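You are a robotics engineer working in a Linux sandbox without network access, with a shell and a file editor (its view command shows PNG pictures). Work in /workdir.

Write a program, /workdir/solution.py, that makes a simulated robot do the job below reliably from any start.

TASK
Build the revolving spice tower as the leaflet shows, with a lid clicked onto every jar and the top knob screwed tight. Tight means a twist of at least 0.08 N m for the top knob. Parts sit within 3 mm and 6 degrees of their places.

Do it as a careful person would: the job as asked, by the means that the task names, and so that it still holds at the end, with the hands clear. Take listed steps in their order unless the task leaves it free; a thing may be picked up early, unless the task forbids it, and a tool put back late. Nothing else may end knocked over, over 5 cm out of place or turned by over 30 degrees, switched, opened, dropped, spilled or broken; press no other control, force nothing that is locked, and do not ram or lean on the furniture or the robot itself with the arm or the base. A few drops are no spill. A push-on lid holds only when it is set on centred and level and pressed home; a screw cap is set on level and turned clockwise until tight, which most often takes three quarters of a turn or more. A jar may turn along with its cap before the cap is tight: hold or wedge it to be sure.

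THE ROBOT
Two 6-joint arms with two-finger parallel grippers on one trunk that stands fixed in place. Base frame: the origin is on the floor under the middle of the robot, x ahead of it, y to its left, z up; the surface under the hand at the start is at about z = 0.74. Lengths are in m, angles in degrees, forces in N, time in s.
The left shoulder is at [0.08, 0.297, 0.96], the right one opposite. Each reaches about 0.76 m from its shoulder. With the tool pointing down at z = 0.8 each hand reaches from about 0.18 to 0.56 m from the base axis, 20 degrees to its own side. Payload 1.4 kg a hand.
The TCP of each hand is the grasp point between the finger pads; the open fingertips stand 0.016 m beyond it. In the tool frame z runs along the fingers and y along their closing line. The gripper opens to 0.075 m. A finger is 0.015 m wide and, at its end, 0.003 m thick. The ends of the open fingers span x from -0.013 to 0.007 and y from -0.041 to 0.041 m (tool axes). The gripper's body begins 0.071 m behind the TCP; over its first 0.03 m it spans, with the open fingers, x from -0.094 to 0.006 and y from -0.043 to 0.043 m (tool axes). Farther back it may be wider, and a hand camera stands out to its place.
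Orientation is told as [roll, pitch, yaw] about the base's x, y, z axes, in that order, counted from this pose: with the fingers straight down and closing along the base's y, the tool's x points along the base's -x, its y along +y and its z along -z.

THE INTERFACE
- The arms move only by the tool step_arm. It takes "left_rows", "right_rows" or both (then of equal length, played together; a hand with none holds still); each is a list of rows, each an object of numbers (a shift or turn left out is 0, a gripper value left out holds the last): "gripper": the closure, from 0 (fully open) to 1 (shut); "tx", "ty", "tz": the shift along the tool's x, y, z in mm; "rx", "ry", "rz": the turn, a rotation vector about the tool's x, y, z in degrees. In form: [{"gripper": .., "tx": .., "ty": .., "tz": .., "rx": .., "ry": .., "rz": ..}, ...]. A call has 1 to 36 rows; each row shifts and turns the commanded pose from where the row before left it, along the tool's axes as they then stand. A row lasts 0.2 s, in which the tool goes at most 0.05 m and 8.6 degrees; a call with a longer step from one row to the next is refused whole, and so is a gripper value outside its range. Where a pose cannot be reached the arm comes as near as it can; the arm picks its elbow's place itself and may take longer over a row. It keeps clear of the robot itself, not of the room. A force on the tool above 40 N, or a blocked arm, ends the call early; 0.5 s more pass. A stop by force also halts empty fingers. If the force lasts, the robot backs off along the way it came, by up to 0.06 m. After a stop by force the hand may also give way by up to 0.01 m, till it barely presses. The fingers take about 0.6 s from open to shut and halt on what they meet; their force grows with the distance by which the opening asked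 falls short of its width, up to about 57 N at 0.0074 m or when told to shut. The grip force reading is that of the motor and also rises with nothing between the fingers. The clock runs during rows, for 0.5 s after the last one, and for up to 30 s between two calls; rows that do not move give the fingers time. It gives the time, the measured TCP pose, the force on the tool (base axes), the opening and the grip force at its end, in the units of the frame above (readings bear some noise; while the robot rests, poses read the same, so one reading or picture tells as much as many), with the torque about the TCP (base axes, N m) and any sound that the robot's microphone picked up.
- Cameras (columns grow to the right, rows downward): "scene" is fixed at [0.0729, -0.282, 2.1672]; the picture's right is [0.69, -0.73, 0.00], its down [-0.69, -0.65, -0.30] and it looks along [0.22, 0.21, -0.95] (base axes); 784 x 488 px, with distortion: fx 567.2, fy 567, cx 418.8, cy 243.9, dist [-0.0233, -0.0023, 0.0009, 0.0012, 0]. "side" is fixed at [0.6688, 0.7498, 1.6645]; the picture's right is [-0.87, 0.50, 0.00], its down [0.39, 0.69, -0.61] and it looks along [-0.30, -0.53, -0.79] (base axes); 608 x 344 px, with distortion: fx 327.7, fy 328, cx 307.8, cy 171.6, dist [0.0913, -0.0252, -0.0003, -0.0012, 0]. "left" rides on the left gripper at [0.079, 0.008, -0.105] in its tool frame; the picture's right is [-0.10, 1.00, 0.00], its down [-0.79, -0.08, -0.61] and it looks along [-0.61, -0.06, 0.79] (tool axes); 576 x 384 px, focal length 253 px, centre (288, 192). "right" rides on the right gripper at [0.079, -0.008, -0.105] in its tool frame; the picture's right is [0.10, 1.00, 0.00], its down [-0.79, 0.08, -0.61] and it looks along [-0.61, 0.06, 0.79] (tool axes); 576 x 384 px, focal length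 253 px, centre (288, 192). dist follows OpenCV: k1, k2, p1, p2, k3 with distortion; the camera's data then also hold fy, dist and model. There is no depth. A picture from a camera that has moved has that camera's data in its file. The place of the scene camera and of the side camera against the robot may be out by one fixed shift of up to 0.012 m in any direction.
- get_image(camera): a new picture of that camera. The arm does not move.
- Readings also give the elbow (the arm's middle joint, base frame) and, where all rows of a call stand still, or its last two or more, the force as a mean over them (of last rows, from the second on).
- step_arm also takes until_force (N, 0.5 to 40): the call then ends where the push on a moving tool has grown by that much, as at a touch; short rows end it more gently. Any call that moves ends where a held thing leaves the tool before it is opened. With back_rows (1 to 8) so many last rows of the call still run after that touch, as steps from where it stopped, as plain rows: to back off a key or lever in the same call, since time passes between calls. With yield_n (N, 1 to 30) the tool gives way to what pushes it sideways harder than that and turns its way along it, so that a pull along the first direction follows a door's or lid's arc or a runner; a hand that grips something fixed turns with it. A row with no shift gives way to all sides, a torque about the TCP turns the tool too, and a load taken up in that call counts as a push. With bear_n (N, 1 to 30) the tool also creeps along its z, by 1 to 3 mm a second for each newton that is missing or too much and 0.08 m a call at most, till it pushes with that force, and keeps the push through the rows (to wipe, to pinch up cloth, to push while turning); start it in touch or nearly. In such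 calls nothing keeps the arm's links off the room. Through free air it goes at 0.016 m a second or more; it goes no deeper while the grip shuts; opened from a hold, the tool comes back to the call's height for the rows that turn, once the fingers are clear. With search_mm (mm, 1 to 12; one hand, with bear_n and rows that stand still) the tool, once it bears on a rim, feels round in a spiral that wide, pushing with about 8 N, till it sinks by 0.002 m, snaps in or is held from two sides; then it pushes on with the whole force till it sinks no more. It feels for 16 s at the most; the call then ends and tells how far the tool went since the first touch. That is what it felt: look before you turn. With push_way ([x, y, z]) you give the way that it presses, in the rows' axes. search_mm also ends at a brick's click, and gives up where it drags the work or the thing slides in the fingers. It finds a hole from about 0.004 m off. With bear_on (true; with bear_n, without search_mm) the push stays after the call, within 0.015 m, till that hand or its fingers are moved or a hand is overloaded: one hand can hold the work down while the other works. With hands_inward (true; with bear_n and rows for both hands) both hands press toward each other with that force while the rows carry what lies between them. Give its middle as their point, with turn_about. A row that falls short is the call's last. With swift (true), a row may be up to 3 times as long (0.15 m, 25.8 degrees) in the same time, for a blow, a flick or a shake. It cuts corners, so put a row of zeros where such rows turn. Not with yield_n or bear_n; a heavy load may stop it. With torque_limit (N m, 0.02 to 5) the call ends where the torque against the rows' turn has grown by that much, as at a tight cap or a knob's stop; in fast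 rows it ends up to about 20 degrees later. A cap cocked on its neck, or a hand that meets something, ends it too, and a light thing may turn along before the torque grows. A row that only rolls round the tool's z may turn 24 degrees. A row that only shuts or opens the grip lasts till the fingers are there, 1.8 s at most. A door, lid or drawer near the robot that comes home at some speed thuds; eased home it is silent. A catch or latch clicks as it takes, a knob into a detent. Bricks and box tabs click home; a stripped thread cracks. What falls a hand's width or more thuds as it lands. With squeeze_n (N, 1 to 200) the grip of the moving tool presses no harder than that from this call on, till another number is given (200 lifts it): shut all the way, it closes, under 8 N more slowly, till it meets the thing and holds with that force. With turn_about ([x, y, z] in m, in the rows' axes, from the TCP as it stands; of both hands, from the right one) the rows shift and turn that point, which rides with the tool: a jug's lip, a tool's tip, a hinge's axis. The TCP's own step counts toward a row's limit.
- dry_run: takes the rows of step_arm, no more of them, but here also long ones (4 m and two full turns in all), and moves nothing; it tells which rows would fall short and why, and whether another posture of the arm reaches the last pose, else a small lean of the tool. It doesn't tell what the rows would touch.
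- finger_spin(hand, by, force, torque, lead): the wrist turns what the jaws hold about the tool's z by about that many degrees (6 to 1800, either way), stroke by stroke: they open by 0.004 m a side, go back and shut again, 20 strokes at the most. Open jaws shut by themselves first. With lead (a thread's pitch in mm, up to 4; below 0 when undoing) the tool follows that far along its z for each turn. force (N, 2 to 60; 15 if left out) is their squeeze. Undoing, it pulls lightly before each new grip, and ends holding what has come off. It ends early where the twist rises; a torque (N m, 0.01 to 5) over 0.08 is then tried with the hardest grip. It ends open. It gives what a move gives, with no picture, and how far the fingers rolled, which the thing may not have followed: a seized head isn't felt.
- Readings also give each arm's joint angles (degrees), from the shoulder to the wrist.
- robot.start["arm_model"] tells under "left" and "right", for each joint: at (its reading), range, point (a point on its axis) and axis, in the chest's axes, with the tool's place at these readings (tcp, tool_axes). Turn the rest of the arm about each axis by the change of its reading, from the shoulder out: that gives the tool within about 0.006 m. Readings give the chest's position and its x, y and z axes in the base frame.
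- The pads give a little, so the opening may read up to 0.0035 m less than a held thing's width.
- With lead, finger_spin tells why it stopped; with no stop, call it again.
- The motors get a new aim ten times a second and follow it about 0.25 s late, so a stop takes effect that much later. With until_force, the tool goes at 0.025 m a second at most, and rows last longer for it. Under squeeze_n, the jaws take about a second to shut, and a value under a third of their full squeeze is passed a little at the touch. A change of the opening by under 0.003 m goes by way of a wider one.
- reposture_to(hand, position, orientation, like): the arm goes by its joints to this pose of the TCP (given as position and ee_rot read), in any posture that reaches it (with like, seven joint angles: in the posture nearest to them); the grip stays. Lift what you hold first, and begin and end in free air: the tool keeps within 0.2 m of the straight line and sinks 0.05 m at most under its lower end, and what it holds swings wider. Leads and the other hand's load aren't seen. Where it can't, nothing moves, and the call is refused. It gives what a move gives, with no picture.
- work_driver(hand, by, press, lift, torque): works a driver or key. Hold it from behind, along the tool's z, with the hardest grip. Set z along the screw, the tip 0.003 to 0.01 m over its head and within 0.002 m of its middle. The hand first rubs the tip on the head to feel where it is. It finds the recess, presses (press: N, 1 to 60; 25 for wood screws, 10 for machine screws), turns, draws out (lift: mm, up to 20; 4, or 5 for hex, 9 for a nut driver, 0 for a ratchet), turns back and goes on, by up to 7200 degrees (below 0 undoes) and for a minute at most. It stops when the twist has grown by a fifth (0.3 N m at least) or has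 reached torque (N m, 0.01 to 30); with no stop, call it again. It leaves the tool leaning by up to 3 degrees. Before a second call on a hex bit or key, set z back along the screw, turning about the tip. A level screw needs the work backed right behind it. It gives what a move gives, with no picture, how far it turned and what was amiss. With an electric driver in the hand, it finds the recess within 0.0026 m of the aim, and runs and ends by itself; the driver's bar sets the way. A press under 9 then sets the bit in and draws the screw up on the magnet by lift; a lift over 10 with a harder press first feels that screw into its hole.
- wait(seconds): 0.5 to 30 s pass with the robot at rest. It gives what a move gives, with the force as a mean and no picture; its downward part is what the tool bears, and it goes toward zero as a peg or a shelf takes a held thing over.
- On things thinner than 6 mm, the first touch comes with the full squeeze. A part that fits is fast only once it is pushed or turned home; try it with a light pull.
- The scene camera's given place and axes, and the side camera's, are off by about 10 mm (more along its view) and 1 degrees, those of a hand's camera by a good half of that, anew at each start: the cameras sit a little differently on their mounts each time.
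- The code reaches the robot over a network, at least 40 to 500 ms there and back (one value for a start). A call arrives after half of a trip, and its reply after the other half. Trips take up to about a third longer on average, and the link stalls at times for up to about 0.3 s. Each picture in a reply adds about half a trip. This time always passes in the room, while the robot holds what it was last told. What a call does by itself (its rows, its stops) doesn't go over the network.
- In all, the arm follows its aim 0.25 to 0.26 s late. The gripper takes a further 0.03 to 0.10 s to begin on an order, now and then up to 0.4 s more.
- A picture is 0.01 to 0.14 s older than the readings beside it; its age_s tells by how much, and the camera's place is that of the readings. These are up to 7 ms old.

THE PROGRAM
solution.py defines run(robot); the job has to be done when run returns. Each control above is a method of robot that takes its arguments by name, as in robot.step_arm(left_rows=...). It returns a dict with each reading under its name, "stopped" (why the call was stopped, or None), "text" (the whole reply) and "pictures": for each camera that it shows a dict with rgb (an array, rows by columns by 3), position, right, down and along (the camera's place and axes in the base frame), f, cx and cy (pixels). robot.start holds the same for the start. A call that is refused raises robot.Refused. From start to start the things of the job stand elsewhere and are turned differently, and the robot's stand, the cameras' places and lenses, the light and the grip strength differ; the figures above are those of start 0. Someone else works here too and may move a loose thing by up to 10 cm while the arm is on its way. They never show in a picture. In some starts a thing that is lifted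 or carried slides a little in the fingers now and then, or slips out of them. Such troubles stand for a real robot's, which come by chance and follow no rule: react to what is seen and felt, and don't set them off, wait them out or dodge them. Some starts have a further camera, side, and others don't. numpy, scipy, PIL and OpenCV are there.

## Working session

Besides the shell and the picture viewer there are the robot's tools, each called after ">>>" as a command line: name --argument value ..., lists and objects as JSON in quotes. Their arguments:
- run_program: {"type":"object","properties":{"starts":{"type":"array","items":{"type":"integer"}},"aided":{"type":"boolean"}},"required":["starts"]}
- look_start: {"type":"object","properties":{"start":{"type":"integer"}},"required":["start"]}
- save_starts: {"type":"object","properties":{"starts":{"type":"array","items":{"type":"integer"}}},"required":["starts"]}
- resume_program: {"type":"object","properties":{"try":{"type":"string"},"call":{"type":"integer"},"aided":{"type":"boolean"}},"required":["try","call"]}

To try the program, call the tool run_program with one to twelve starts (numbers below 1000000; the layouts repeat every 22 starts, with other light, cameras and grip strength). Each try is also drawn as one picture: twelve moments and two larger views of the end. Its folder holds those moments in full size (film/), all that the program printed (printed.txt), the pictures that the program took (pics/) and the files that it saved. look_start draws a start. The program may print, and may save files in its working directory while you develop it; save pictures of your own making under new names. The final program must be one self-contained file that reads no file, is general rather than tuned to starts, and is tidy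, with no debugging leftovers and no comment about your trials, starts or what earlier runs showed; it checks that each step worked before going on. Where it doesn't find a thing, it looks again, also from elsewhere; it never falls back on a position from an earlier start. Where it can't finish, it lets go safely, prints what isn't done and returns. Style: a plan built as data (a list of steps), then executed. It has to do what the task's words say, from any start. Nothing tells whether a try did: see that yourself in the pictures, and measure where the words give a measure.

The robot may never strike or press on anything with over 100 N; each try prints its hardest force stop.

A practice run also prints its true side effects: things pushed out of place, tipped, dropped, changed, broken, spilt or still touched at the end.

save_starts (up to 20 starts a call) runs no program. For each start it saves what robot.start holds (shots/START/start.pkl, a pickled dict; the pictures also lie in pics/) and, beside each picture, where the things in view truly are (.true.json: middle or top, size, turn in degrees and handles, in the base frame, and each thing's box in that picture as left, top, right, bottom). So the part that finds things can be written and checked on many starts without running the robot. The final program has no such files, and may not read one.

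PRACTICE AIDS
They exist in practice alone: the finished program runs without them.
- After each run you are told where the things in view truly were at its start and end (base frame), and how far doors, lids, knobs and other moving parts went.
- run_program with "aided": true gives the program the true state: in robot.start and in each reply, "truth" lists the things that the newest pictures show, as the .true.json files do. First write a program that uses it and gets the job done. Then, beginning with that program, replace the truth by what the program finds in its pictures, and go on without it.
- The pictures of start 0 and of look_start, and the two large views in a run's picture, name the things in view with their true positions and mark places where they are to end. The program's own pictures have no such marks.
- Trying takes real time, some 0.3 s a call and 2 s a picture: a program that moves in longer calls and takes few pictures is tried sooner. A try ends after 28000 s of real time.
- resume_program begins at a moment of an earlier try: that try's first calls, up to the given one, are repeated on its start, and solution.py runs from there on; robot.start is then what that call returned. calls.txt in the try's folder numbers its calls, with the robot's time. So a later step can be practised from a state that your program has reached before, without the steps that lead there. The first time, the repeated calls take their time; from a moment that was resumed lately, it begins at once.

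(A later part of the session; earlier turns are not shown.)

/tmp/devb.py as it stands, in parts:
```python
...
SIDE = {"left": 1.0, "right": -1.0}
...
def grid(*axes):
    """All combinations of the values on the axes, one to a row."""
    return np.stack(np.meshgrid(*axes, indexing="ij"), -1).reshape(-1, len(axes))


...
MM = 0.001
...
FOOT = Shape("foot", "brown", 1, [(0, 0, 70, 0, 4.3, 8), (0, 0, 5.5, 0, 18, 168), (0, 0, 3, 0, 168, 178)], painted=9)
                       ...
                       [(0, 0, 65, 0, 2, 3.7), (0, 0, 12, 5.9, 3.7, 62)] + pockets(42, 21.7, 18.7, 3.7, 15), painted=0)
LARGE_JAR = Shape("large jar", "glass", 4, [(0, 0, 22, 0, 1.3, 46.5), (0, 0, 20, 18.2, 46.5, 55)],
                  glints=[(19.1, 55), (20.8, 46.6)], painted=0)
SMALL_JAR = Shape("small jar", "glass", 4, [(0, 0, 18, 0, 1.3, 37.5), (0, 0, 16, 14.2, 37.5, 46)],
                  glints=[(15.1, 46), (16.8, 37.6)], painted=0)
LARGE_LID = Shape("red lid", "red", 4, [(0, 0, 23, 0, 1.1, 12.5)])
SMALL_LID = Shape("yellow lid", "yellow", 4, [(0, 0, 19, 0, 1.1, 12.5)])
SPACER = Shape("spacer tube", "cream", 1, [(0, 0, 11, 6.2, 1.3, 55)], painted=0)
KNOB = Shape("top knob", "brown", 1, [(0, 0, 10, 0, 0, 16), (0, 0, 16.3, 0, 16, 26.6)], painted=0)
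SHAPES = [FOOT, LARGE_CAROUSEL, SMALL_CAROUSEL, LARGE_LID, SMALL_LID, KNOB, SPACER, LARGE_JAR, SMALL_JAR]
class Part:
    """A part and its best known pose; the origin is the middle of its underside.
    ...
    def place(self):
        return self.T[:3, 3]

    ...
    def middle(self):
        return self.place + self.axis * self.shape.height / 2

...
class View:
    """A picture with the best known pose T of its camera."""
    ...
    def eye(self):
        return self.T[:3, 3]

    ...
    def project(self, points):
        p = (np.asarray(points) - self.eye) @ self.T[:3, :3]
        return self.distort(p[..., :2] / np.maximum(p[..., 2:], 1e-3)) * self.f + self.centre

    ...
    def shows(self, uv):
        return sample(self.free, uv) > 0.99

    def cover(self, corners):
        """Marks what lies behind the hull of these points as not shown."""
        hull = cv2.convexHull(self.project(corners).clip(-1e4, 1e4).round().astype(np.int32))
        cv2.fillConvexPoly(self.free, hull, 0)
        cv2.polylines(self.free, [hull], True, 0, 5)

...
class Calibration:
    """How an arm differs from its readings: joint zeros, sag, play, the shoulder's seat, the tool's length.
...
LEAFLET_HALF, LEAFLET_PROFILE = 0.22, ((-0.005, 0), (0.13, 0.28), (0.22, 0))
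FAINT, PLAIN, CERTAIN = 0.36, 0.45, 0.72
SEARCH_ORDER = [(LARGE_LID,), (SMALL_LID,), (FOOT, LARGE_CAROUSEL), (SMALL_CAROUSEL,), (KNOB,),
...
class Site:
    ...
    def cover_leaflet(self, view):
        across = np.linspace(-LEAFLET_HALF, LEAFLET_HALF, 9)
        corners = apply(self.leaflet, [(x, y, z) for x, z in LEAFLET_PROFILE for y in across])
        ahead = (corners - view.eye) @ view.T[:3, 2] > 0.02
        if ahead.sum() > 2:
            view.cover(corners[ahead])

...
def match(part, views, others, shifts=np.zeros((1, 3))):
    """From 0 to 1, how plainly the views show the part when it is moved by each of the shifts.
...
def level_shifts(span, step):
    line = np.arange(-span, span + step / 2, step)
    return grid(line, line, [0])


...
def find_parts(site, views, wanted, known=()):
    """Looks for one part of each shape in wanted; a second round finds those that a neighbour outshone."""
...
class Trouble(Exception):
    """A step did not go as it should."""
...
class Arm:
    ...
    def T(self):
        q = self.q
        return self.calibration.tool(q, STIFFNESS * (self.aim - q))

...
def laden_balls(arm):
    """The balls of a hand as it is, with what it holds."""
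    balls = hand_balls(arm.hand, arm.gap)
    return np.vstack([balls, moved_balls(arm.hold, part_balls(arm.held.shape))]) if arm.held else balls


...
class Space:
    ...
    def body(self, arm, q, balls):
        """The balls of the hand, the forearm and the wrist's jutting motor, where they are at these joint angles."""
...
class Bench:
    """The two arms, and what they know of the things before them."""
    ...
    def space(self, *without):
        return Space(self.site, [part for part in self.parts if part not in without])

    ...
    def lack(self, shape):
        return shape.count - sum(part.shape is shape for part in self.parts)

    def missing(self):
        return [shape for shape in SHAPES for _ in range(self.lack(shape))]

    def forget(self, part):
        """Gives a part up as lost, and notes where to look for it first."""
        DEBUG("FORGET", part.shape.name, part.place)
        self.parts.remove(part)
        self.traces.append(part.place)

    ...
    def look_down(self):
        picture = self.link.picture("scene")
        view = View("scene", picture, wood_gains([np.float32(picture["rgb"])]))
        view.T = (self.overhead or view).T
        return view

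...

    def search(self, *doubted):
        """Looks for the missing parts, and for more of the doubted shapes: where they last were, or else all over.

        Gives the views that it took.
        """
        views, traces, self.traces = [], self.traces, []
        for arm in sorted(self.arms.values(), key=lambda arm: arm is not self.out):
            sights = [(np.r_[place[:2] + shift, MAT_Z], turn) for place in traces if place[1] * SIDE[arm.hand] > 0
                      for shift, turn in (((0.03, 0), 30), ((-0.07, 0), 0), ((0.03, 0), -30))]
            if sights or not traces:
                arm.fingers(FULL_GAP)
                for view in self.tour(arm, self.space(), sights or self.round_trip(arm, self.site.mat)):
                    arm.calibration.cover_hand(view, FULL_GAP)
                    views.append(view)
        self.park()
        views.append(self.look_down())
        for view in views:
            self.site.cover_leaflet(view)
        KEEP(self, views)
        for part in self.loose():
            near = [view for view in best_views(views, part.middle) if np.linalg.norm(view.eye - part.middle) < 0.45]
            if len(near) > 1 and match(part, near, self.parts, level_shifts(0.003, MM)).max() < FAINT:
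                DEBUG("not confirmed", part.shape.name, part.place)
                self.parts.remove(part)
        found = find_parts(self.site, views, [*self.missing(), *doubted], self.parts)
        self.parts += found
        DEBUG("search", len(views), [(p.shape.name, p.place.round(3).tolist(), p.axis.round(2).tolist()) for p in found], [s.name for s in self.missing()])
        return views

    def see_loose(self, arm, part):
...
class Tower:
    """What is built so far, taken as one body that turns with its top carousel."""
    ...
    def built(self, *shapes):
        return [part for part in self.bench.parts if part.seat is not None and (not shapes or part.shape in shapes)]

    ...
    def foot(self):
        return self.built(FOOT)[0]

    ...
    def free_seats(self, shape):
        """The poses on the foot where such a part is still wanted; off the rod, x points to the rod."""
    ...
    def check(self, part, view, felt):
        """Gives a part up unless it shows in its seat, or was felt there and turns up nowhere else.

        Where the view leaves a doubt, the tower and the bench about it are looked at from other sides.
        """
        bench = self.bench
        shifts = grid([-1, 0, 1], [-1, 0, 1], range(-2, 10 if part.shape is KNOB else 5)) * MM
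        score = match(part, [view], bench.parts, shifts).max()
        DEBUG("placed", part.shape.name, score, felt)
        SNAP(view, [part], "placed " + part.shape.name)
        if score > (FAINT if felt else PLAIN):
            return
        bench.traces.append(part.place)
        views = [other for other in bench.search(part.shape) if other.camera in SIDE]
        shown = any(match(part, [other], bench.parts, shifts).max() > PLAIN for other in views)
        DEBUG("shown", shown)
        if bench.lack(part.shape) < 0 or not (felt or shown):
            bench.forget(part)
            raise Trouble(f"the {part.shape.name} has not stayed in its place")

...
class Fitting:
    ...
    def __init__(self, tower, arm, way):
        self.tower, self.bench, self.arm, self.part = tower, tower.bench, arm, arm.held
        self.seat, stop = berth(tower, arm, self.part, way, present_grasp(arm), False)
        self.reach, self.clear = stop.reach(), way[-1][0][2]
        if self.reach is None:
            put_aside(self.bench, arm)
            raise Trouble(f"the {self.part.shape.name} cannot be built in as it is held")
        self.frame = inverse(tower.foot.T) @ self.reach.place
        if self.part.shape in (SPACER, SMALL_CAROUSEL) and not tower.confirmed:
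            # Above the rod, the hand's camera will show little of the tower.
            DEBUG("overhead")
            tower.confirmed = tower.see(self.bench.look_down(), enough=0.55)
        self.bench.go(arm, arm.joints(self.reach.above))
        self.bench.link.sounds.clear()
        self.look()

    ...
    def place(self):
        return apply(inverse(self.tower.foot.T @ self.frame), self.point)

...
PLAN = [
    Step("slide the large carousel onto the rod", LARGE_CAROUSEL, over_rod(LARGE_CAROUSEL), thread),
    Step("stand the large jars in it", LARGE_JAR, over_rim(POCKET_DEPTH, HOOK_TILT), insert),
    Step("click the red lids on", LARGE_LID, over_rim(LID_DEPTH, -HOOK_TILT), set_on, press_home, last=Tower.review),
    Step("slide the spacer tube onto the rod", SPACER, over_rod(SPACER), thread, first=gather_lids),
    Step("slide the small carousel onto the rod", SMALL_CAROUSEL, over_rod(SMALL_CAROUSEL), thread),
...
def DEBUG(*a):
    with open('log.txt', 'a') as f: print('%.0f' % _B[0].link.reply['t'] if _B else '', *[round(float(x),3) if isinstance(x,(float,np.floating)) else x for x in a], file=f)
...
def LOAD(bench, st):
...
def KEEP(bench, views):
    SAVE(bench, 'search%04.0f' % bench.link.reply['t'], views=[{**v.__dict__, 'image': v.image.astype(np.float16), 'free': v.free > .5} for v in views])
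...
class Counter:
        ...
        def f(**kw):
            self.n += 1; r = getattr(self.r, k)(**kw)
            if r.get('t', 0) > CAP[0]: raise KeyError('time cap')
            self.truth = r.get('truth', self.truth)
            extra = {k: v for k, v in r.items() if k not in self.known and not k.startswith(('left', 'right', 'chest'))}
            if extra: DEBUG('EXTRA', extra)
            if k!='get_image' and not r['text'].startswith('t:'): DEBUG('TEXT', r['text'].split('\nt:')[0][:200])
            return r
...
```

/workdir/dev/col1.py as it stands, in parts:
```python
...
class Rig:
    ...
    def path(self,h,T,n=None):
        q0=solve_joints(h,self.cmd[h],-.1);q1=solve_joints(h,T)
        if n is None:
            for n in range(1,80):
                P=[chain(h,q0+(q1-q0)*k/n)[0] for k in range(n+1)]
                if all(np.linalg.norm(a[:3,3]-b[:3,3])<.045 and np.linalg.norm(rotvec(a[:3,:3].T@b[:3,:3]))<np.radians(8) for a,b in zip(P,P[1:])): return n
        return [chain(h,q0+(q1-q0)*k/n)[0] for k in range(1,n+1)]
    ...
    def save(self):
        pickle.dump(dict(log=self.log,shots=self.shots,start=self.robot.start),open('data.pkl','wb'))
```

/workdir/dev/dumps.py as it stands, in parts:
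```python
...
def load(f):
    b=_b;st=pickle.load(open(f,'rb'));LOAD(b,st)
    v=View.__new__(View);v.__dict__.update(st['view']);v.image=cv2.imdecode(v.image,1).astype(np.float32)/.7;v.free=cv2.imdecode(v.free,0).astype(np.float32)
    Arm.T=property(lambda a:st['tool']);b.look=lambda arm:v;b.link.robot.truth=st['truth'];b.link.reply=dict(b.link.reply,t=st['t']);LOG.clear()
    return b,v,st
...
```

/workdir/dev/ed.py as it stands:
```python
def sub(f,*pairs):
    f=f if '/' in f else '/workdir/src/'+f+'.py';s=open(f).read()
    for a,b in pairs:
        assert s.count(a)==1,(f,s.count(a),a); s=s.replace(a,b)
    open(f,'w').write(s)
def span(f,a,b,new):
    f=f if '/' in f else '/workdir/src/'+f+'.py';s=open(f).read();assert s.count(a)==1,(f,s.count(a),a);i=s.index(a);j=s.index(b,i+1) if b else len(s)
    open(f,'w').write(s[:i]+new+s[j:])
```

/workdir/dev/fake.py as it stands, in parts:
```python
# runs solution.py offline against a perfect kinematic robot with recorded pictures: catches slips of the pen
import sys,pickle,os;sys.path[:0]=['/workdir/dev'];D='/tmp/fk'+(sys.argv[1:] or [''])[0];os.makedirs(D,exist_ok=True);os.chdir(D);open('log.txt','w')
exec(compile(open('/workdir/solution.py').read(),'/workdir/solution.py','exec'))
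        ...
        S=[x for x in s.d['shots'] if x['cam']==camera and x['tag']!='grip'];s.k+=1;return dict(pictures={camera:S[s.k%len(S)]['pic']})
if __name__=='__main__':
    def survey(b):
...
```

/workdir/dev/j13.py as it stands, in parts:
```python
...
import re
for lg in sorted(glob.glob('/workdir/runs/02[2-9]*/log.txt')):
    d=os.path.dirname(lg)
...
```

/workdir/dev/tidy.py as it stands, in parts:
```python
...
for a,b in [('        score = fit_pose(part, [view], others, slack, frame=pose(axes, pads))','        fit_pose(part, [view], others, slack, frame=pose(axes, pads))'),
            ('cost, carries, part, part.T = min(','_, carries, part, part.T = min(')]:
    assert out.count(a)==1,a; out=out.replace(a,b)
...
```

View /tmp/m.png

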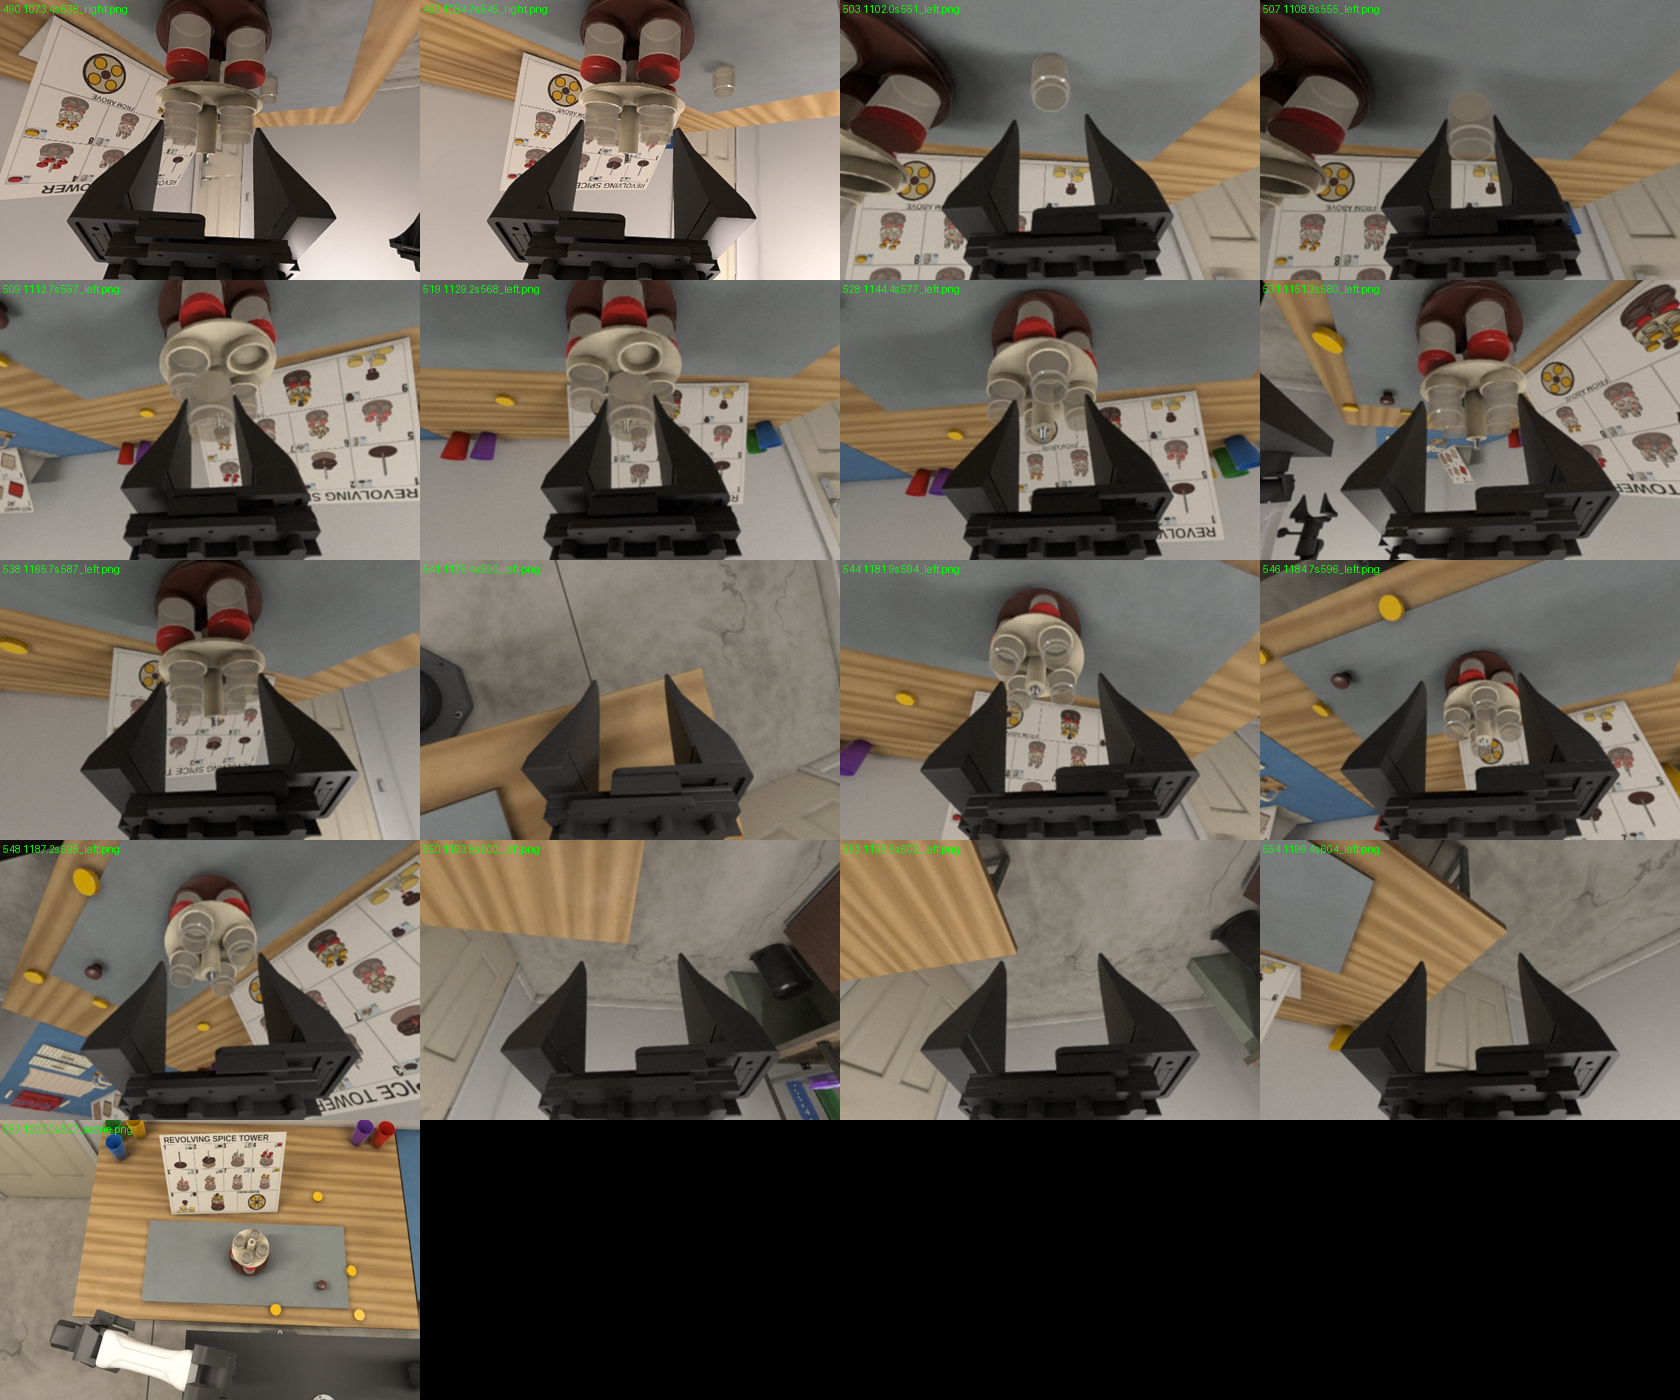

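```bash
cd /workdir; cat src/space.py; sed -n 1,110p src/calibration.py | grep -n -A22 "def cover_hand"; ls runs/0[23]*/search*.pkl | wc -l
cat > /tmp/t.py <<'E'
import os,glob; os.chdir('/tmp')
exec(open('/tmp/devb.py').read())
from multiprocessing import Pool
def one(f):
    st=pickle.load(open(f,'rb'))
    parts=[]
    for n,d in st['parts']:
        p=Part([s for s in SHAPES if s.name==n][0],None);p.__dict__.update(d);parts.append(p)
    class B: pass
    b=B();b.parts=parts;t=Tower(b)
    if not t.built(FOOT): return ''
    V=[]
    for v in st['views']:
        w=View.__new__(View);w.__dict__.update(v);w.image=w.image.astype(np.float32);w.free=w.free.astype(np.float32)
        if w.camera in SIDE: V.append(w)
    def sc(p):
        shifts = grid([-1, 0, 1], [-1, 0, 1], range(-2, 10 if p.shape is KNOB else 5)) * MM
        return round(float(max([match(p,[w],parts,shifts).max() for w in V]+[0])),2)
    out=[]
    step=next((s for s in PLAN if len(t.built(s.shape))<s.shape.count),None)
    if step: out.append(('EMPTY',step.shape.name,[sc(Part(step.shape,t.foot.T@s)) for s in t.free_seats(step.shape)]))
    out.append(('FULL',[(p.shape.name,sc(p)) for p in t.riders]))
    return f.split('runs/')[1]+' '+str(out).replace("'",'').replace('large jar','J').replace('small jar','j').replace('red lid','R').replace('yellow lid','Y')
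with Pool(4) as P:
    for r in P.map(one,sorted(glob.glob('/workdir/runs/0[23]*/search*.pkl'))): print(r)
E
timeout 500 python3 /tmp/t.py
```

```text
# ---------------------------------------------------------------- keeping clear

JOINT_MARGIN = math.radians(3)
CHEST_CORNER, SHOULDER_RADIUS, SHOULDER_TOP = np.array([0.171, 0.435, 0.863]), 0.068, 1.025


def finger_balls():
    """Balls (x, y, z, radius) that fill a finger whose inner face is at y = 0."""
    balls = []
    for z in (14.5, 11, 7, 3, -2, -7, -13, -20, -28, -37, -47, -58):
        radius = np.interp(z, (-52, -16, -8, 14), (25, 10, 7, 3)) / 2
        back = np.interp(z, (-70, 12, 16), (-88, -9, -5))
        xs = np.linspace(back + radius, 6 - radius, int((6 - back) / max(1.3 * radius, 4)) + 1)
        balls += [(x, radius, z, radius) for x in xs]
    return np.array(balls) * MM


FINGER_BALLS = finger_balls()
PALM_BALLS = MM * np.vstack([grid(np.linspace(-87, -1, 10), np.linspace(-36, 36, 9), [-71], [7]),
                             grid([-74, -44, -14], [-25, 0, 25], [-92], [20]), grid([-44], [0], [-125, -166], [42])])
CAMERA_BALLS = MM * np.vstack([grid([89], [-4, 8, 20], [-121], [11.5]), grid([70], [0, 16], [-107], [17]),
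                               np.linspace((50, 6, -107, 18), (0, 0, -110, 12), 4)])


def part_balls(shape):
    """Points on a part's outside, as balls without size."""
    rings = [(x, y, outer, z) for x, y, outer, _, bottom, top in shape.tubes
             for z in np.linspace(bottom, top, 2 + int((top - bottom) / 0.015))]
    return np.array([(x + r * math.cos(a), y + r * math.sin(a), z, 0) for x, y, r, z in rings
                     for a in np.linspace(0, 2 * np.pi, 8 + int(r / 0.003), endpoint=False)])


def moved_balls(T, balls):
    return np.hstack([apply(T, balls[:, :3]), balls[:, 3:]])


def hand_balls(hand, gap):
    finger = FINGER_BALLS + (0, gap / 2, 0, 0)
    return np.vstack([finger, finger * (1, -1, 1, 1), PALM_BALLS, CAMERA_BALLS * (1, SIDE[hand], 1, 1)])


def laden_balls(arm):
    """The balls of a hand as it is, with what it holds."""
    balls = hand_balls(arm.hand, arm.gap)
    return np.vstack([balls, moved_balls(arm.hold, part_balls(arm.held.shape))]) if arm.held else balls


def room_from_chest(hand, q, balls):
    """How far the hand is from where the robot itself would halt it."""
    x, y, z = apply(chain(hand, q)[0], balls[:, :3]).T
    box = np.array([x, np.abs(y), z]) - CHEST_CORNER[:, None]
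    column = np.array([np.hypot(x - 0.065, np.abs(y) - 0.3) - SHOULDER_RADIUS, z - SHOULDER_TOP])
    return min((np.linalg.norm(np.maximum(beyond, 0), axis=0) - balls[:, 3]).min() for beyond in (box, column))


def distance_to(part, points):
    local = apply(inverse(part.T), points)[:, None]
    x, y, outer, inner, bottom, top = part.shape.tubes.T
    radial = np.hypot(local[..., 0] - x, local[..., 1] - y)
    aside = np.maximum(radial - outer, np.where(inner > 0, inner, -1) - radial)
    above = np.maximum(local[..., 2] - top, bottom - local[..., 2])
    return (np.hypot(np.maximum(aside, 0), np.maximum(above, 0)) + np.minimum(np.maximum(aside, above), 0)).min(1)


class Space:
    """The room that the table, the leaflet and these parts leave to an arm."""

    def __init__(self, site, parts):
        self.site, self.parts = site, list(parts)
        self.middles = np.array([part.middle for part in self.parts]).reshape(-1, 3)
        self.sizes = np.array([math.hypot(part.shape.radius, part.shape.height / 2) for part in self.parts])

    def headroom(self, balls):
        """The least distance from the balls to the table and the mat."""
        points = balls[:, :3]
        surfaces = (self.site.behind_front(points), TABLE_Z), (self.site.mat.depth(points), MAT_Z)
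        distances = [np.where(inside > 0, points[:, 2] - level, np.hypot(inside, np.maximum(points[:, 2] - level, 0)))
                     for inside, level in surfaces]
        return (np.minimum(*distances) - balls[:, 3]).min()

    def room(self, balls, enough=0.04):
        """The least distance from the balls to the leaflet and the parts."""
        points, radii = balls[:, :3], balls[:, 3]
        x, y, z = apply(inverse(self.site.leaflet), points).T
        back, height = LEAFLET_PROFILE[1]
        off_face = (z * back - x * height) / math.hypot(back, height)
        distances = [np.max([off_face, -x, np.abs(y) - LEAFLET_HALF, z - height], 0)]
        low, high = (points - radii[:, None]).min(0), (points + radii[:, None]).max(0)
        near = np.linalg.norm(self.middles - self.middles.clip(low, high), axis=1) < self.sizes + enough
        distances += [distance_to(self.parts[k], points) for k in np.nonzero(near)[0]]
        return min(enough, (np.min(distances, 0) - radii).min())

    def body(self, arm, q, balls):
        """The balls of the hand, the forearm and the wrist's jutting motor, where they are at these joint angles."""
        values = arm.calibration.values
        _, joints, axes = chain(arm.hand, q + values[:6])
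        forearm = np.c_[np.linspace(joints[2], joints[3], 6), [0.042] * 6]
        motor = np.c_[joints[4] + np.outer((0.04, 0.07), axes[4] * SIDE[arm.hand]), [0.046] * 2]
        return np.vstack([moved_balls(arm.calibration.tool(q), balls),
                          moved_balls(arm.calibration.seat(*values), np.vstack([forearm, motor]))])

    def clearance(self, arm, q, balls):
        body = self.body(arm, q, balls)
        return min(self.room(body), self.headroom(body), room_from_chest(arm.hand, q, balls) + 0.005)

    def route(self, arm, goal, balls, margin=0.025):
        """Joint angles through which the arm gets to the goal without touching anything."""
        ends = [arm.q, goal]
        nodes = ends + [q for end in ends for q in retreats(arm.hand, end) if self.clearance(arm, q, balls) > margin]
        room = [min(margin, self.clearance(arm, q, balls) - 0.003) for q in ends] + [margin] * len(nodes)
        lengths = np.array([[np.linalg.norm((a - b) * (5, 4, 4, 2.5, 2, 1)) + 0.5 for a in nodes] for b in nodes])
        clear = set()
        while True:
            previous = dijkstra(lengths, indices=0, return_predecessors=True)[1]
            if previous[1] < 0:
                raise Trouble(f"there is no free way for the {arm.hand} arm")
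            way = [1]
            while way[0]:
                way.insert(0, previous[way[0]])
            for i, j in (leg for leg in zip(way, way[1:]) if leg not in clear):
                shares = np.linspace(0, 1, 3 + int(lengths[i, j] / 0.2))[1:-1]
                needed = np.minimum(margin, np.minimum(room[i] + 0.02 * shares * lengths[i, j],
                                                       room[j] + 0.02 * (1 - shares) * lengths[i, j]))
                if any(self.clearance(arm, nodes[i] + share * (nodes[j] - nodes[i]), balls) < need
                       for share, need in zip(shares, needed)):
                    lengths[i, j] = lengths[j, i] = 0
                    break
                clear.add((i, j))
            else:
                return [nodes[k] for k in way[1:]]


def retreats(hand, q):
    """Joint angles with the tool raised, or drawn toward the shoulder, from where it is at q."""
    T = chain(hand, q)[0]
    inward = unit((shoulder(hand) - T[:3, 3]) * (1, 1, 0))
    poses = [shifted(T, UP * up + inward * back)
             for up in (0.02, 0.05, 0.1, 0.16, 0.24) for back in (-0.05, 0, 0.06, 0.14)]
    raised = [q - np.radians([turn, lift, 0, 0, 0, 0])
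              for lift, turn in ((12, 0), (25, 0), (25, 20), (25, -20), (45, 0))]
    return [q for q in [*(joint_angles(hand, T) for T in poses), *raised] if spare(q).min() > JOINT_MARGIN]
102:    def cover_hand(self, view, gap):
103-        tool = view.T @ inverse(self.mount)
104-        for side in (-1, 1):
105-            view.cover(apply(tool, (FINGER_CORNERS + (0, gap / 2, 0)) * (1, side, 1)))
106-        view.cover(apply(tool, PALM_CORNERS))
99
021_start41/search0129.pkl [(EMPTY, large carousel, [0.12]), (FULL, [])]
021_start41/search0170.pkl [(EMPTY, large carousel, [0.09]), (FULL, [])]
021_start42/search0129.pkl [(EMPTY, large carousel, [0.0]), (FULL, [])]

021_start53/search0199.pkl [(EMPTY, large carousel, [0.09]), (FULL, [])]
021_start70/search0116.pkl [(EMPTY, large carousel, [0.0]), (FULL, [])]
022_start101/search0857.pkl [(EMPTY, j, [0.02]), (FULL, [(j, 0.64), (j, 0.65), (j, 0.69)])]
022_start101/search1239.pkl [(EMPTY, Y, [0.0]), (FULL, [(Y, 0.0), (Y, 0.83), (Y, 0.0), (j, 0.47), (j, 0.0), (j, 0.0), (j, 0.0)])]
022_start101/search1288.pkl [(EMPTY, Y, [0.0]), (FULL, [(Y, 0.0), (Y, 0.84), (Y, 0.0), (j, 0.41), (j, 0.0), (j, 0.0), (j, 0.0)])]
022_start101/search1353.pkl [(EMPTY, Y, [0.0]), (FULL, [(Y, 0.0), (Y, 0.77), (Y, 0.0), (j, 0.0), (j, 0.0), (j, 0.0), (j, 0.0)])]
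022_start101/search1407.pkl [(EMPTY, Y, [0.0]), (FULL, [(Y, 0.0), (Y, 0.76), (Y, 0.0), (j, 0.0), (j, 0.0), (j, 0.0), (j, 0.0)])]
022_start101/search1457.pkl [(EMPTY, Y, [0.0]), (FULL, [(Y, 0.0), (Y, 0.79), (Y, 0.0), (j, 0.0), (j, 0.0), (j, 0.0), (j, 0.0)])]
022_start102/search0475.pkl [(EMPTY, R, [0.09, 0.06]), (FULL, [(R, 0.78), (R, 0.0), (J, 0.0), (J, 0.49), (J, 0.52), (J, 0.0)])]
022_start102/search0604.pkl [(EMPTY, R, [0.11]), (FULL, [(R, 0.86), (R, 0.88), (J, 0.45), (J, 0.0), (J, 0.56), (J, 0.68), (R, 0.85)])]
022_start90/search1181.pkl [(EMPTY, Y, [0.17, 0.0, 0.34, 0.06]), (FULL, [(j, 0.72), (j, 0.0), (j, 0.7), (j, 0.51)])]
022_start94/search1348.pkl [(FULL, [(Y, 0.86), (Y, 0.86), (Y, 0.89), (Y, 0.0), (j, 0.72), (j, 0.56), (j, 0.64), (j, 0.0)])]
022_start94/search1396.pkl [(EMPTY, top knob, [0.14]), (FULL, [(Y, 0.86), (Y, 0.86), (Y, 0.89), (Y, 0.74), (j, 0.71), (j, 0.66), (j, 0.58), (j, 0.0)])]
022_start94/search1435.pkl [(EMPTY, top knob, [0.17]), (FULL, [(Y, 0.79), (Y, 0.88), (Y, 0.87), (Y, 0.0), (j, 0.63), (j, 0.59), (j, 0.0), (j, 0.0)])]
022_start94/search1472.pkl [(EMPTY, top knob, [0.23]), (FULL, [(Y, 0.78), (Y, 0.88), (Y, 0.87), (Y, 0.0), (j, 0.46), (j, 0.62), (j, 0.0), (j, 0.0)])]
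022_start94/search1510.pkl [(EMPTY, top knob, [0.21]), (FULL, [(Y, 0.75), (Y, 0.88), (Y, 0.86), (Y, 0.0), (j, 0.49), (j, 0.61), (j, 0.0), (j, 0.0)])]
022_start95/search0847.pkl [(EMPTY, j, [0.0]), (FULL, [(j, 0.7), (j, 0.78), (j, 0.78)])]
023_start123/search0191.pkl [(EMPTY, J, [0.04, 0.0, 0.0, 0.0]), (FULL, [])]
023_start124/search0248.pkl [(EMPTY, J, [0.0, 0.0, 0.01, 0.03]), (FULL, [])]
023_start124/search0292.pkl [(EMPTY, J, [0.0, 0.16, 0.03, 0.0]), (FULL, [])]
023_start124/search0334.pkl [(EMPTY, J, [0.0, 0.0, 0.0, 0.04]), (FULL, [])]
023_start124/search0373.pkl [(EMPTY, J, [0.0, 0.0, 0.0, 0.26]), (FULL, [])]

024_start141/search0677.pkl [(EMPTY, spacer tube, [0.0]), (FULL, [(R, 0.8), (R, 0.0), (R, 0.88), (R, 0.77), (J, 0.64), (J, 0.0), (J, 0.0), (J, 0.0)])]
024_start141/search1020.pkl [(EMPTY, Y, [0.31, 0.32, 0.0, 0.25]), (FULL, [(j, 0.71), (j, 0.76), (j, 0.0), (j, 0.71)])]
024_start143/search1139.pkl [(EMPTY, top knob, [0.0]), (FULL, [(Y, 0.0), (Y, 0.0), (Y, 0.86), (Y, 0.81), (j, 0.67), (j, 0.53), (j, 0.0), (j, 0.0)])]
024_start144/search0517.pkl [(EMPTY, R, [0.26, 0.18, 0.25, 0.2]), (FULL, [(J, 0.74), (J, 0.83), (J, 0.7), (J, 0.79)])]
024_start147/search1018.pkl [(EMPTY, Y, [0.0, 0.25, 0.28, 0.29]), (FULL, [(j, 0.0), (j, 0.61), (j, 0.75), (j, 0.72)])]
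025_start146/search0671.pkl [(EMPTY, R, [0.14]), (FULL, [(R, 0.86), (R, 0.88), (R, 0.85), (J, 0.43), (J, 0.0), (J, 0.59), (J, 0.76)])]
025_start146/search0712.pkl [(EMPTY, R, [0.07]), (FULL, [(R, 0.86), (R, 0.87), (R, 0.82), (J, 0.67), (J, 0.0), (J, 0.66), (J, 0.67)])]
025_start146/search0752.pkl [(EMPTY, R, [0.14]), (FULL, [(R, 0.86), (R, 0.84), (R, 0.0), (J, 0.57), (J, 0.0), (J, 0.6), (J, 0.0)])]
025_start146/search0946.pkl [(EMPTY, small carousel, [0.34]), (FULL, [(R, 0.89), (R, 0.86), (R, 0.87), (J, 0.74), (J, 0.0), (J, 0.74), (J, 0.0), (R, 0.88)])]
025_start146/search1208.pkl [(EMPTY, Y, [0.47, 0.0, 0.27, 0.0]), (FULL, [(j, 0.77), (j, 0.0), (j, 0.74), (j, 0.0)])]
025_start146/search1432.pkl [(EMPTY, top knob, [0.0]), (FULL, [(Y, 0.78), (Y, 0.0), (Y, 0.22), (Y, 0.0), (j, 0.0), (j, 0.64), (j, 0.0), (j, 0.27)])]
025_start151/search0788.pkl [(EMPTY, j, [0.0, 0.0, 0.0]), (FULL, [(j, 0.0)])]
025_start152/search0602.pkl [(EMPTY, R, [0.0]), (FULL, [(R, 0.0), (R, 0.0), (R, 0.0), (J, 0.0), (J, 0.0), (J, 0.0), (J, 0.0)])]
025_start152/search0970.pkl [(EMPTY, j, [0.12, 0.0]), (FULL, [(j, 0.63), (j, 0.7)])]
026_start154/search0295.pkl [(EMPTY, large carousel, [0.13]), (FULL, [])]
026_start154/search0402.pkl [(EMPTY, large carousel, [0.12]), (FULL, [])]
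026_start154/search0586.pkl [(EMPTY, large carousel, [0.28]), (FULL, [])]
026_start154/search0618.pkl [(EMPTY, large carousel, [0.13]), (FULL, [])]
026_start154/search0649.pkl [(EMPTY, large carousel, [0.24]), (FULL, [])]
026_start154/search0689.pkl [(EMPTY, large carousel, [0.19]), (FULL, [])]
026_start154/search0719.pkl [(EMPTY, large carousel, [0.23]), (FULL, [])]
026_start158/search0423.pkl [(EMPTY, large carousel, [0.18]), (FULL, [])]
026_start158/search0703.pkl [(EMPTY, large carousel, [0.36]), (FULL, [])]
026_start158/search0740.pkl [(EMPTY, large carousel, [0.35]), (FULL, [])]
026_start158/search0787.pkl [(EMPTY, large carousel, [0.21]), (FULL, [])]
026_start158/search0820.pkl [(EMPTY, large carousel, [0.16]), (FULL, [])]
026_start158/search0864.pkl [(EMPTY, large carousel, [0.21]), (FULL, [])]
026_start158/search0937.pkl [(EMPTY, large carousel, [0.13]), (FULL, [])]
026_start160/search0458.pkl [(EMPTY, large carousel, [0.22]), (FULL, [])]
026_start160/search0650.pkl [(EMPTY, large carousel, [0.16]), (FULL, [])]
026_start160/search0732.pkl [(EMPTY, large carousel, [0.17]), (FULL, [])]
026_start160/search0771.pkl [(EMPTY, large carousel, [0.11]), (FULL, [])]
026_start160/search0810.pkl [(EMPTY, large carousel, [0.18]), (FULL, [])]
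026_start160/search0848.pkl [(EMPTY, large carousel, [0.1]), (FULL, [])]
026_start171/search0446.pkl [(EMPTY, large carousel, [0.34]), (FULL, [])]
026_start171/search0555.pkl [(EMPTY, large carousel, [0.15]), (FULL, [])]
026_start171/search0763.pkl [(EMPTY, large carousel, [0.06]), (FULL, [])]
026_start171/search0809.pkl [(EMPTY, large carousel, [0.22]), (FULL, [])]
026_start171/search0858.pkl [(EMPTY, large carousel, [0.0]), (FULL, [])]
026_start171/search0894.pkl [(EMPTY, large carousel, [0.13]), (FULL, [])]
026_start171/search0929.pkl [(EMPTY, large carousel, [0.09]), (FULL, [])]
026_start171/search0961.pkl [(EMPTY, large carousel, [0.0]), (FULL, [])]
027_start172/search0144.pkl [(EMPTY, large carousel, [0.14]), (FULL, [])]
027_start172/search0484.pkl [(EMPTY, R, [0.19, 0.23, 0.14, 0.24]), (FULL, [(J, 0.74), (J, 0.77), (J, 0.82), (J, 0.79)])]
027_start172/search1314.pkl [(EMPTY, top knob, [0.0]), (FULL, [(Y, 0.0), (Y, 0.79), (Y, 0.0), (Y, 0.0), (j, 0.0), (j, 0.0), (j, 0.0), (j, 0.0)])]
027_start176/search0386.pkl [(EMPTY, R, [0.13, 0.16, 0.12, 0.16]), (FULL, [(J, 0.69), (J, 0.85), (J, 0.43), (J, 0.75)])]
027_start176/search0951.pkl [(EMPTY, Y, [0.25, 0.2, 0.2, 0.25]), (FULL, [(j, 0.68), (j, 0.77), (j, 0.68), (j, 0.65)])]
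027_start180/search0359.pkl [(EMPTY, R, [0.11, 0.02, 0.0, 0.0]), (FULL, [(J, 0.59), (J, 0.41), (J, 0.53), (J, 0.0)])]
027_start180/search1146.pkl [(EMPTY, Y, [0.0]), (FULL, [(Y, 0.0), (Y, 0.0), (Y, 0.0), (j, 0.0), (j, 0.0), (j, 0.0), (j, 0.0)])]
027_start189/search0438.pkl [(EMPTY, R, [0.0, 0.0, 0.0]), (FULL, [(R, 0.0), (J, 0.0), (J, 0.0), (J, 0.0), (J, 0.0)])]
027_start189/search0673.pkl [(EMPTY, spacer tube, [0.0]), (FULL, [(R, 0.0), (R, 0.8), (R, 0.88), (J, 0.64), (J, 0.0), (J, 0.0), (J, 0.0), (R, 0.86)])]
027_start190/search0479.pkl [(EMPTY, R, [0.08, 0.18, 0.04]), (FULL, [(R, 0.87), (J, 0.47), (J, 0.74), (J, 0.5), (J, 0.62)])]
027_start190/search0733.pkl [(EMPTY, R, [0.12]), (FULL, [(R, 0.86), (R, 0.85), (J, 0.0), (J, 0.53), (J, 0.72), (J, 0.33), (R, 0.88)])]
027_start190/search0776.pkl [(EMPTY, R, [0.1]), (FULL, [(R, 0.86), (R, 0.77), (J, 0.0), (J, 0.61), (J, 0.69), (J, 0.41), (R, 0.87)])]
027_start190/search0819.pkl [(EMPTY, R, [0.05]), (FULL, [(R, 0.86), (R, 0.0), (J, 0.0), (J, 0.52), (J, 0.0), (J, 0.47), (R, 0.8)])]
029_start177/search0424.pkl [(EMPTY, R, [0.2, 0.22, 0.27, 0.15]), (FULL, [(J, 0.84), (J, 0.8), (J, 0.83), (J, 0.83)])]
029_start178/search0156.pkl [(EMPTY, J, [0.0, 0.0, 0.04, 0.0]), (FULL, [])]
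029_start183/search0633.pkl [(EMPTY, spacer tube, [0.8]), (FULL, [(R, 0.89), (R, 0.89), (R, 0.84), (R, 0.89), (J, 0.0), (J, 0.29), (J, 0.0), (J, 0.65)])]
029_start183/search0702.pkl [(EMPTY, spacer tube, [0.83]), (FULL, [(R, 0.88), (R, 0.89), (R, 0.87), (R, 0.89), (J, 0.74), (J, 0.68), (J, 0.74), (J, 0.72)])]
029_start183/search0772.pkl [(EMPTY, spacer tube, [0.83]), (FULL, [(R, 0.88), (R, 0.89), (R, 0.87), (R, 0.89), (J, 0.74), (J, 0.69), (J, 0.74), (J, 0.7)])]
029_start183/search0843.pkl [(EMPTY, spacer tube, [0.84]), (FULL, [(R, 0.88), (R, 0.89), (R, 0.87), (R, 0.89), (J, 0.74), (J, 0.71), (J, 0.74), (J, 0.73)])]
029_start183/search0913.pkl [(EMPTY, spacer tube, [0.8]), (FULL, [(R, 0.88), (R, 0.89), (R, 0.87), (R, 0.89), (J, 0.74), (J, 0.7), (J, 0.74), (J, 0.71)])]
029_start183/search0982.pkl [(EMPTY, spacer tube, [0.84]), (FULL, [(R, 0.88), (R, 0.89), (R, 0.87), (R, 0.89), (J, 0.74), (J, 0.7), (J, 0.74), (J, 0.72)])]
029_start183/search1051.pkl [(EMPTY, spacer tube, [0.82]), (FULL, [(R, 0.88), (R, 0.89), (R, 0.87), (R, 0.89), (J, 0.74), (J, 0.7), (J, 0.74), (J, 0.7)])]
029_start183/search1120.pkl [(EMPTY, spacer tube, [0.83]), (FULL, [(R, 0.88), (R, 0.89), (R, 0.87), (R, 0.89), (J, 0.74), (J, 0.7), (J, 0.74), (J, 0.68)])]
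030_start185/search0606.pkl [(EMPTY, spacer tube, [0.0]), (FULL, [(R, 0.74), (R, 0.0), (R, 0.87), (R, 0.0), (J, 0.57), (J, 0.0), (J, 0.0), (J, 0.0)])]
030_start191/search1303.pkl [(EMPTY, Y, [0.0, 0.32, 0.08, 0.0]), (FULL, [(j, 0.0), (j, 0.69), (j, 0.62), (j, 0.0)])]
031_start174/search0525.pkl [(EMPTY, R, [0.0]), (FULL, [(R, 0.0), (R, 0.0), (R, 0.0), (J, 0.0), (J, 0.0), (J, 0.0), (J, 0.0)])]
031_start175/search0141.pkl [(EMPTY, large carousel, [0.09]), (FULL, [])]
031_start175/search0193.pkl [(EMPTY, large carousel, [0.11]), (FULL, [])]
031_start175/search1051.pkl [(EMPTY, Y, [0.24, 0.39, 0.09, 0.18]), (FULL, [(j, 0.7), (j, 0.7), (j, 0.73), (j, 0.66)])]
031_start209/search1282.pkl [(EMPTY, top knob, [0.0]), (FULL, [(Y, 0.0), (Y, 0.0), (Y, 0.8), (Y, 0.85), (j, 0.0), (j, 0.0), (j, 0.63), (j, 0.0)])]
```

```bash
cd /workdir; grep -n "\.search(" src/*.py; cat > /tmp/e.py <<'E'
import sys; sys.path[:0]=['/workdir/dev']
from ed import *
sub('finder',("FAINT, PLAIN, CERTAIN = 0.36, 0.45, 0.72","FAINT, PLAIN, DISTINCT, CERTAIN = 0.36, 0.45, 0.55, 0.72"))
sub('job',("enough=0.55","enough=DISTINCT"))
sub('bench',
('''    def search(self, *doubted):
        """Looks for the missing parts, and for more of the doubted shapes: where they last were, or else all over.

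        Gives the views that it took.
        """
''','''    def look_about(self):
        """The hands' views of where lost parts last were, or else of the whole bench, and one from overhead."""
'''),
('''        views.append(self.look_down())
        for view in views:
            self.site.cover_leaflet(view)
        KEEP(self, views)
''','''        views.append(self.look_down())
        for arm in self.arms.values():
            balls = self.space().body(arm, arm.q, laden_balls(arm))
            views[-1].cover(np.vstack([balls[:, :3] + (balls[:, 3:] + 0.01) * way for way in level_shifts(1, 1)]))
        for view in views:
            self.site.cover_leaflet(view)
        return views

    def search(self, views=(), doubted=()):
        """Looks for the missing parts, and for more of the doubted shapes, in these views or else in new ones."""
        views = views or self.look_about()
        KEEP(self, views)
'''),
('''[s.name for s in self.missing()])
        return views
''','''[s.name for s in self.missing()])
'''))
span('tower','''        views = [other for other in bench.search(part.shape)''','''            bench.forget(part)
            raise Trouble(f"the {part.shape.name} has not stayed''',
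'''        views = bench.look_about()
        score = max(match(part, [other], bench.parts, shifts).max() * (other.camera in SIDE) for other in views)
        DEBUG("shown", score)
        if score > DISTINCT:
            return
        bench.search(views, [part.shape])
        if bench.lack(part.shape) < 0 or not (felt or score > PLAIN):
''')
sub('/workdir/dev/tidy.py',("""            ('cost, carries""","""            ('        found = find_parts(self.site, views, [*self.missing(), *doubted], self.parts)\\n        self.parts += found\\n','        self.parts += find_parts(self.site, views, [*self.missing(), *doubted], self.parts)\\n'),
            ('cost, carries"""))
E
python3 /tmp/e.py; cat src/{kin,shapes,vision,calibration,survey,finder,arm,space,grasps,bench,tower,handling,job}.py dev/dbg.py > /tmp/devb.py
for d in runs/0[23]*; do s=${d##*start}; if [ $((s%22)) = 13 ]; then echo $d $(ls $d/search*.pkl $d/p1[0-9].pkl 2>/dev/null | xargs -n1 basename 2>/dev/null| tr '\n' ' '); fi; done
```

```text
src/handling.py:122:            bench.search()
src/handling.py:219:    bench.search()
src/tower.py:36:            self.bench.search()
src/tower.py:148:        views = [other for other in bench.search(part.shape) if other.camera in SIDE]
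runs/022_start101 p10.pkl p11.pkl p12.pkl p13.pkl p14.pkl p15.pkl p16.pkl p17.pkl p18.pkl p19.pkl search0857.pkl search1239.pkl search1288.pkl search1353.pkl search1407.pkl search1457.pkl
runs/023_start123 search0191.pkl
runs/027_start189 p10.pkl p11.pkl p12.pkl p13.pkl p14.pkl p15.pkl p16.pkl p17.pkl p18.pkl p19.pkl search0438.pkl search0673.pkl
runs/035_start233
runs/038_start255
```

```bash
cd /workdir; nproc; cat > dev/ph.py <<'E'
import os,glob,sys; os.chdir('/tmp')
exec(open('/tmp/devb.py').read())
from multiprocessing import Pool
cv2.setNumThreads(1)
class O: pass
def load(f):
    st=pickle.load(open(f,'rb'))
    b=Bench.__new__(Bench); b.arms={}
    for h,q in zip(SIDE,st['q']):
        a=O(); a.hand=h; a.calibration=Calibration(h,np.eye(4)); a.lag=O(); a.q=q; a.gap=.075; b.arms[h]=a
    LOAD(b,st)
    V=[]
    for v in st['views']:
        w=View.__new__(View);w.__dict__.update(v);w.image=w.image.astype(np.float32);w.free=w.free.astype(np.float32);V.append(w)
    return b,V
def mask(self,views):
        for arm in self.arms.values():
            balls = self.space().body(arm, arm.q, laden_balls(arm))
            views[-1].cover(np.vstack([balls[:, :3] + (balls[:, 3:] + 0.01) * way for way in level_shifts(1, 1)]))
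def one(f):
  try:
    b,V=load(f); out=[]
    for m in (0,1):
        if m: mask(b,V)
        want=b.missing()
        found=find_parts(b.site,V,[*want,SMALL_JAR,KNOB,SMALL_LID,LARGE_LID],b.parts)
        out.append([(p.shape.name,p.place[:2].round(2).tolist(),sum(v.shows(v.project(p.middle[None]))[0] for v in V)) for p in found])
    im=V[-1].image*(0.5+0.5*V[-1].free[...,None])+(1-V[-1].free[...,None])*(0,60,0); Image.fromarray(im.clip(0,255).astype(np.uint8)).save('/tmp/ph_%s.png'%f.split('/')[-2])
    return f.split('runs/')[1]+f' n={len(V)} missing {[s.name for s in want]} '+(str(out[0]) if out[0]==out[1] else f'\n    before {out[0]}\n    after  {out[1]}').replace('np.int64','')
  except Exception as e: return f+' '+repr(e)
if __name__=='__main__':
  F=[]
  for d in sorted(glob.glob('/workdir/runs/02[2-9]*')+glob.glob('/workdir/runs/03*')): F+=sorted(glob.glob(d+'/search*.pkl'))[-1:]
  with Pool(4) as P:
    for r in P.imap(one,F): print(r,flush=True)
E
OMP_NUM_THREADS=1 OPENBLAS_NUM_THREADS=1 timeout 560 python3 dev/ph.py
```

```text
2
022_start101/search1457.pkl n=4 missing ['yellow lid'] [('yellow lid', [0.74, -0.01], (4))]
022_start102/search0604.pkl n=4 missing ['red lid'] [('red lid', [0.78, 0.15], (4))]
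022_start90/search1181.pkl n=4 missing [] []
022_start94/search1510.pkl n=4 missing ['top knob'] [('top knob', [0.41, 0.02], (4))]
022_start95/search0847.pkl n=4 missing [] []
023_start123/search0191.pkl n=4 missing ['yellow lid'] 
    before [('yellow lid', [0.68, -0.04], (4)), ('small jar', [0.17, 0.82], (1))]
    after  [('yellow lid', [0.68, -0.04], (4))]
023_start124/search0373.pkl n=4 missing ['red lid'] [('red lid', [0.73, 0.24], (4))]
024_start141/search1020.pkl n=4 missing [] []
024_start143/search1139.pkl n=4 missing ['top knob'] [('top knob', [0.41, -0.06], (4))]
024_start144/search0517.pkl n=4 missing ['red lid'] [('red lid', [0.43, 0.09], (4))]
024_start147/search1018.pkl n=4 missing [] []
025_start146/search1432.pkl n=4 missing [] []
025_start151/search0788.pkl n=4 missing ['small jar'] [('small jar', [0.5, -0.56], (4))]
025_start152/search0970.pkl n=4 missing [] []
026_start154/search0719.pkl n=4 missing ['yellow lid'] [('yellow lid', [0.36, -0.37], (4))]
026_start158/search0937.pkl n=4 missing ['yellow lid'] [('yellow lid', [0.52, 0.33], (4))]
026_start160/search0848.pkl n=4 missing ['yellow lid'] [('yellow lid', [0.39, -0.52], (4))]
026_start171/search0961.pkl n=4 missing ['top knob'] [('top knob', [0.49, 0.42], (3))]
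027_start172/search1314.pkl n=4 missing ['top knob'] [('top knob', [0.28, 0.1], (4))]
027_start176/search0951.pkl n=4 missing [] []
027_start180/search1146.pkl n=4 missing ['yellow lid'] [('yellow lid', [0.72, -0.4], (4))]
027_start189/search0673.pkl n=4 missing ['yellow lid'] [('yellow lid', [0.67, -0.02], (4))]
027_start190/search0819.pkl n=4 missing ['red lid'] [('red lid', [0.73, 0.28], (4))]
029_start177/search0424.pkl n=4 missing [] []
029_start178/search0156.pkl n=4 missing ['large jar'] [('large jar', [0.4, 0.1], (4))]
029_start183/search1120.pkl n=17 missing ['spacer tube'] []
030_start185/search0606.pkl n=4 missing ['yellow lid'] [('yellow lid', [0.74, -0.26], (4))]
030_start191/search1303.pkl n=4 missing [] []
031_start174/search0525.pkl n=4 missing ['red lid'] [('red lid', [0.7, 0.34], (4))]
031_start175/search1051.pkl n=4 missing [] []
031_start209/search1282.pkl n=4 missing ['top knob'] [('top knob', [0.39, -0.04], (4))]
```

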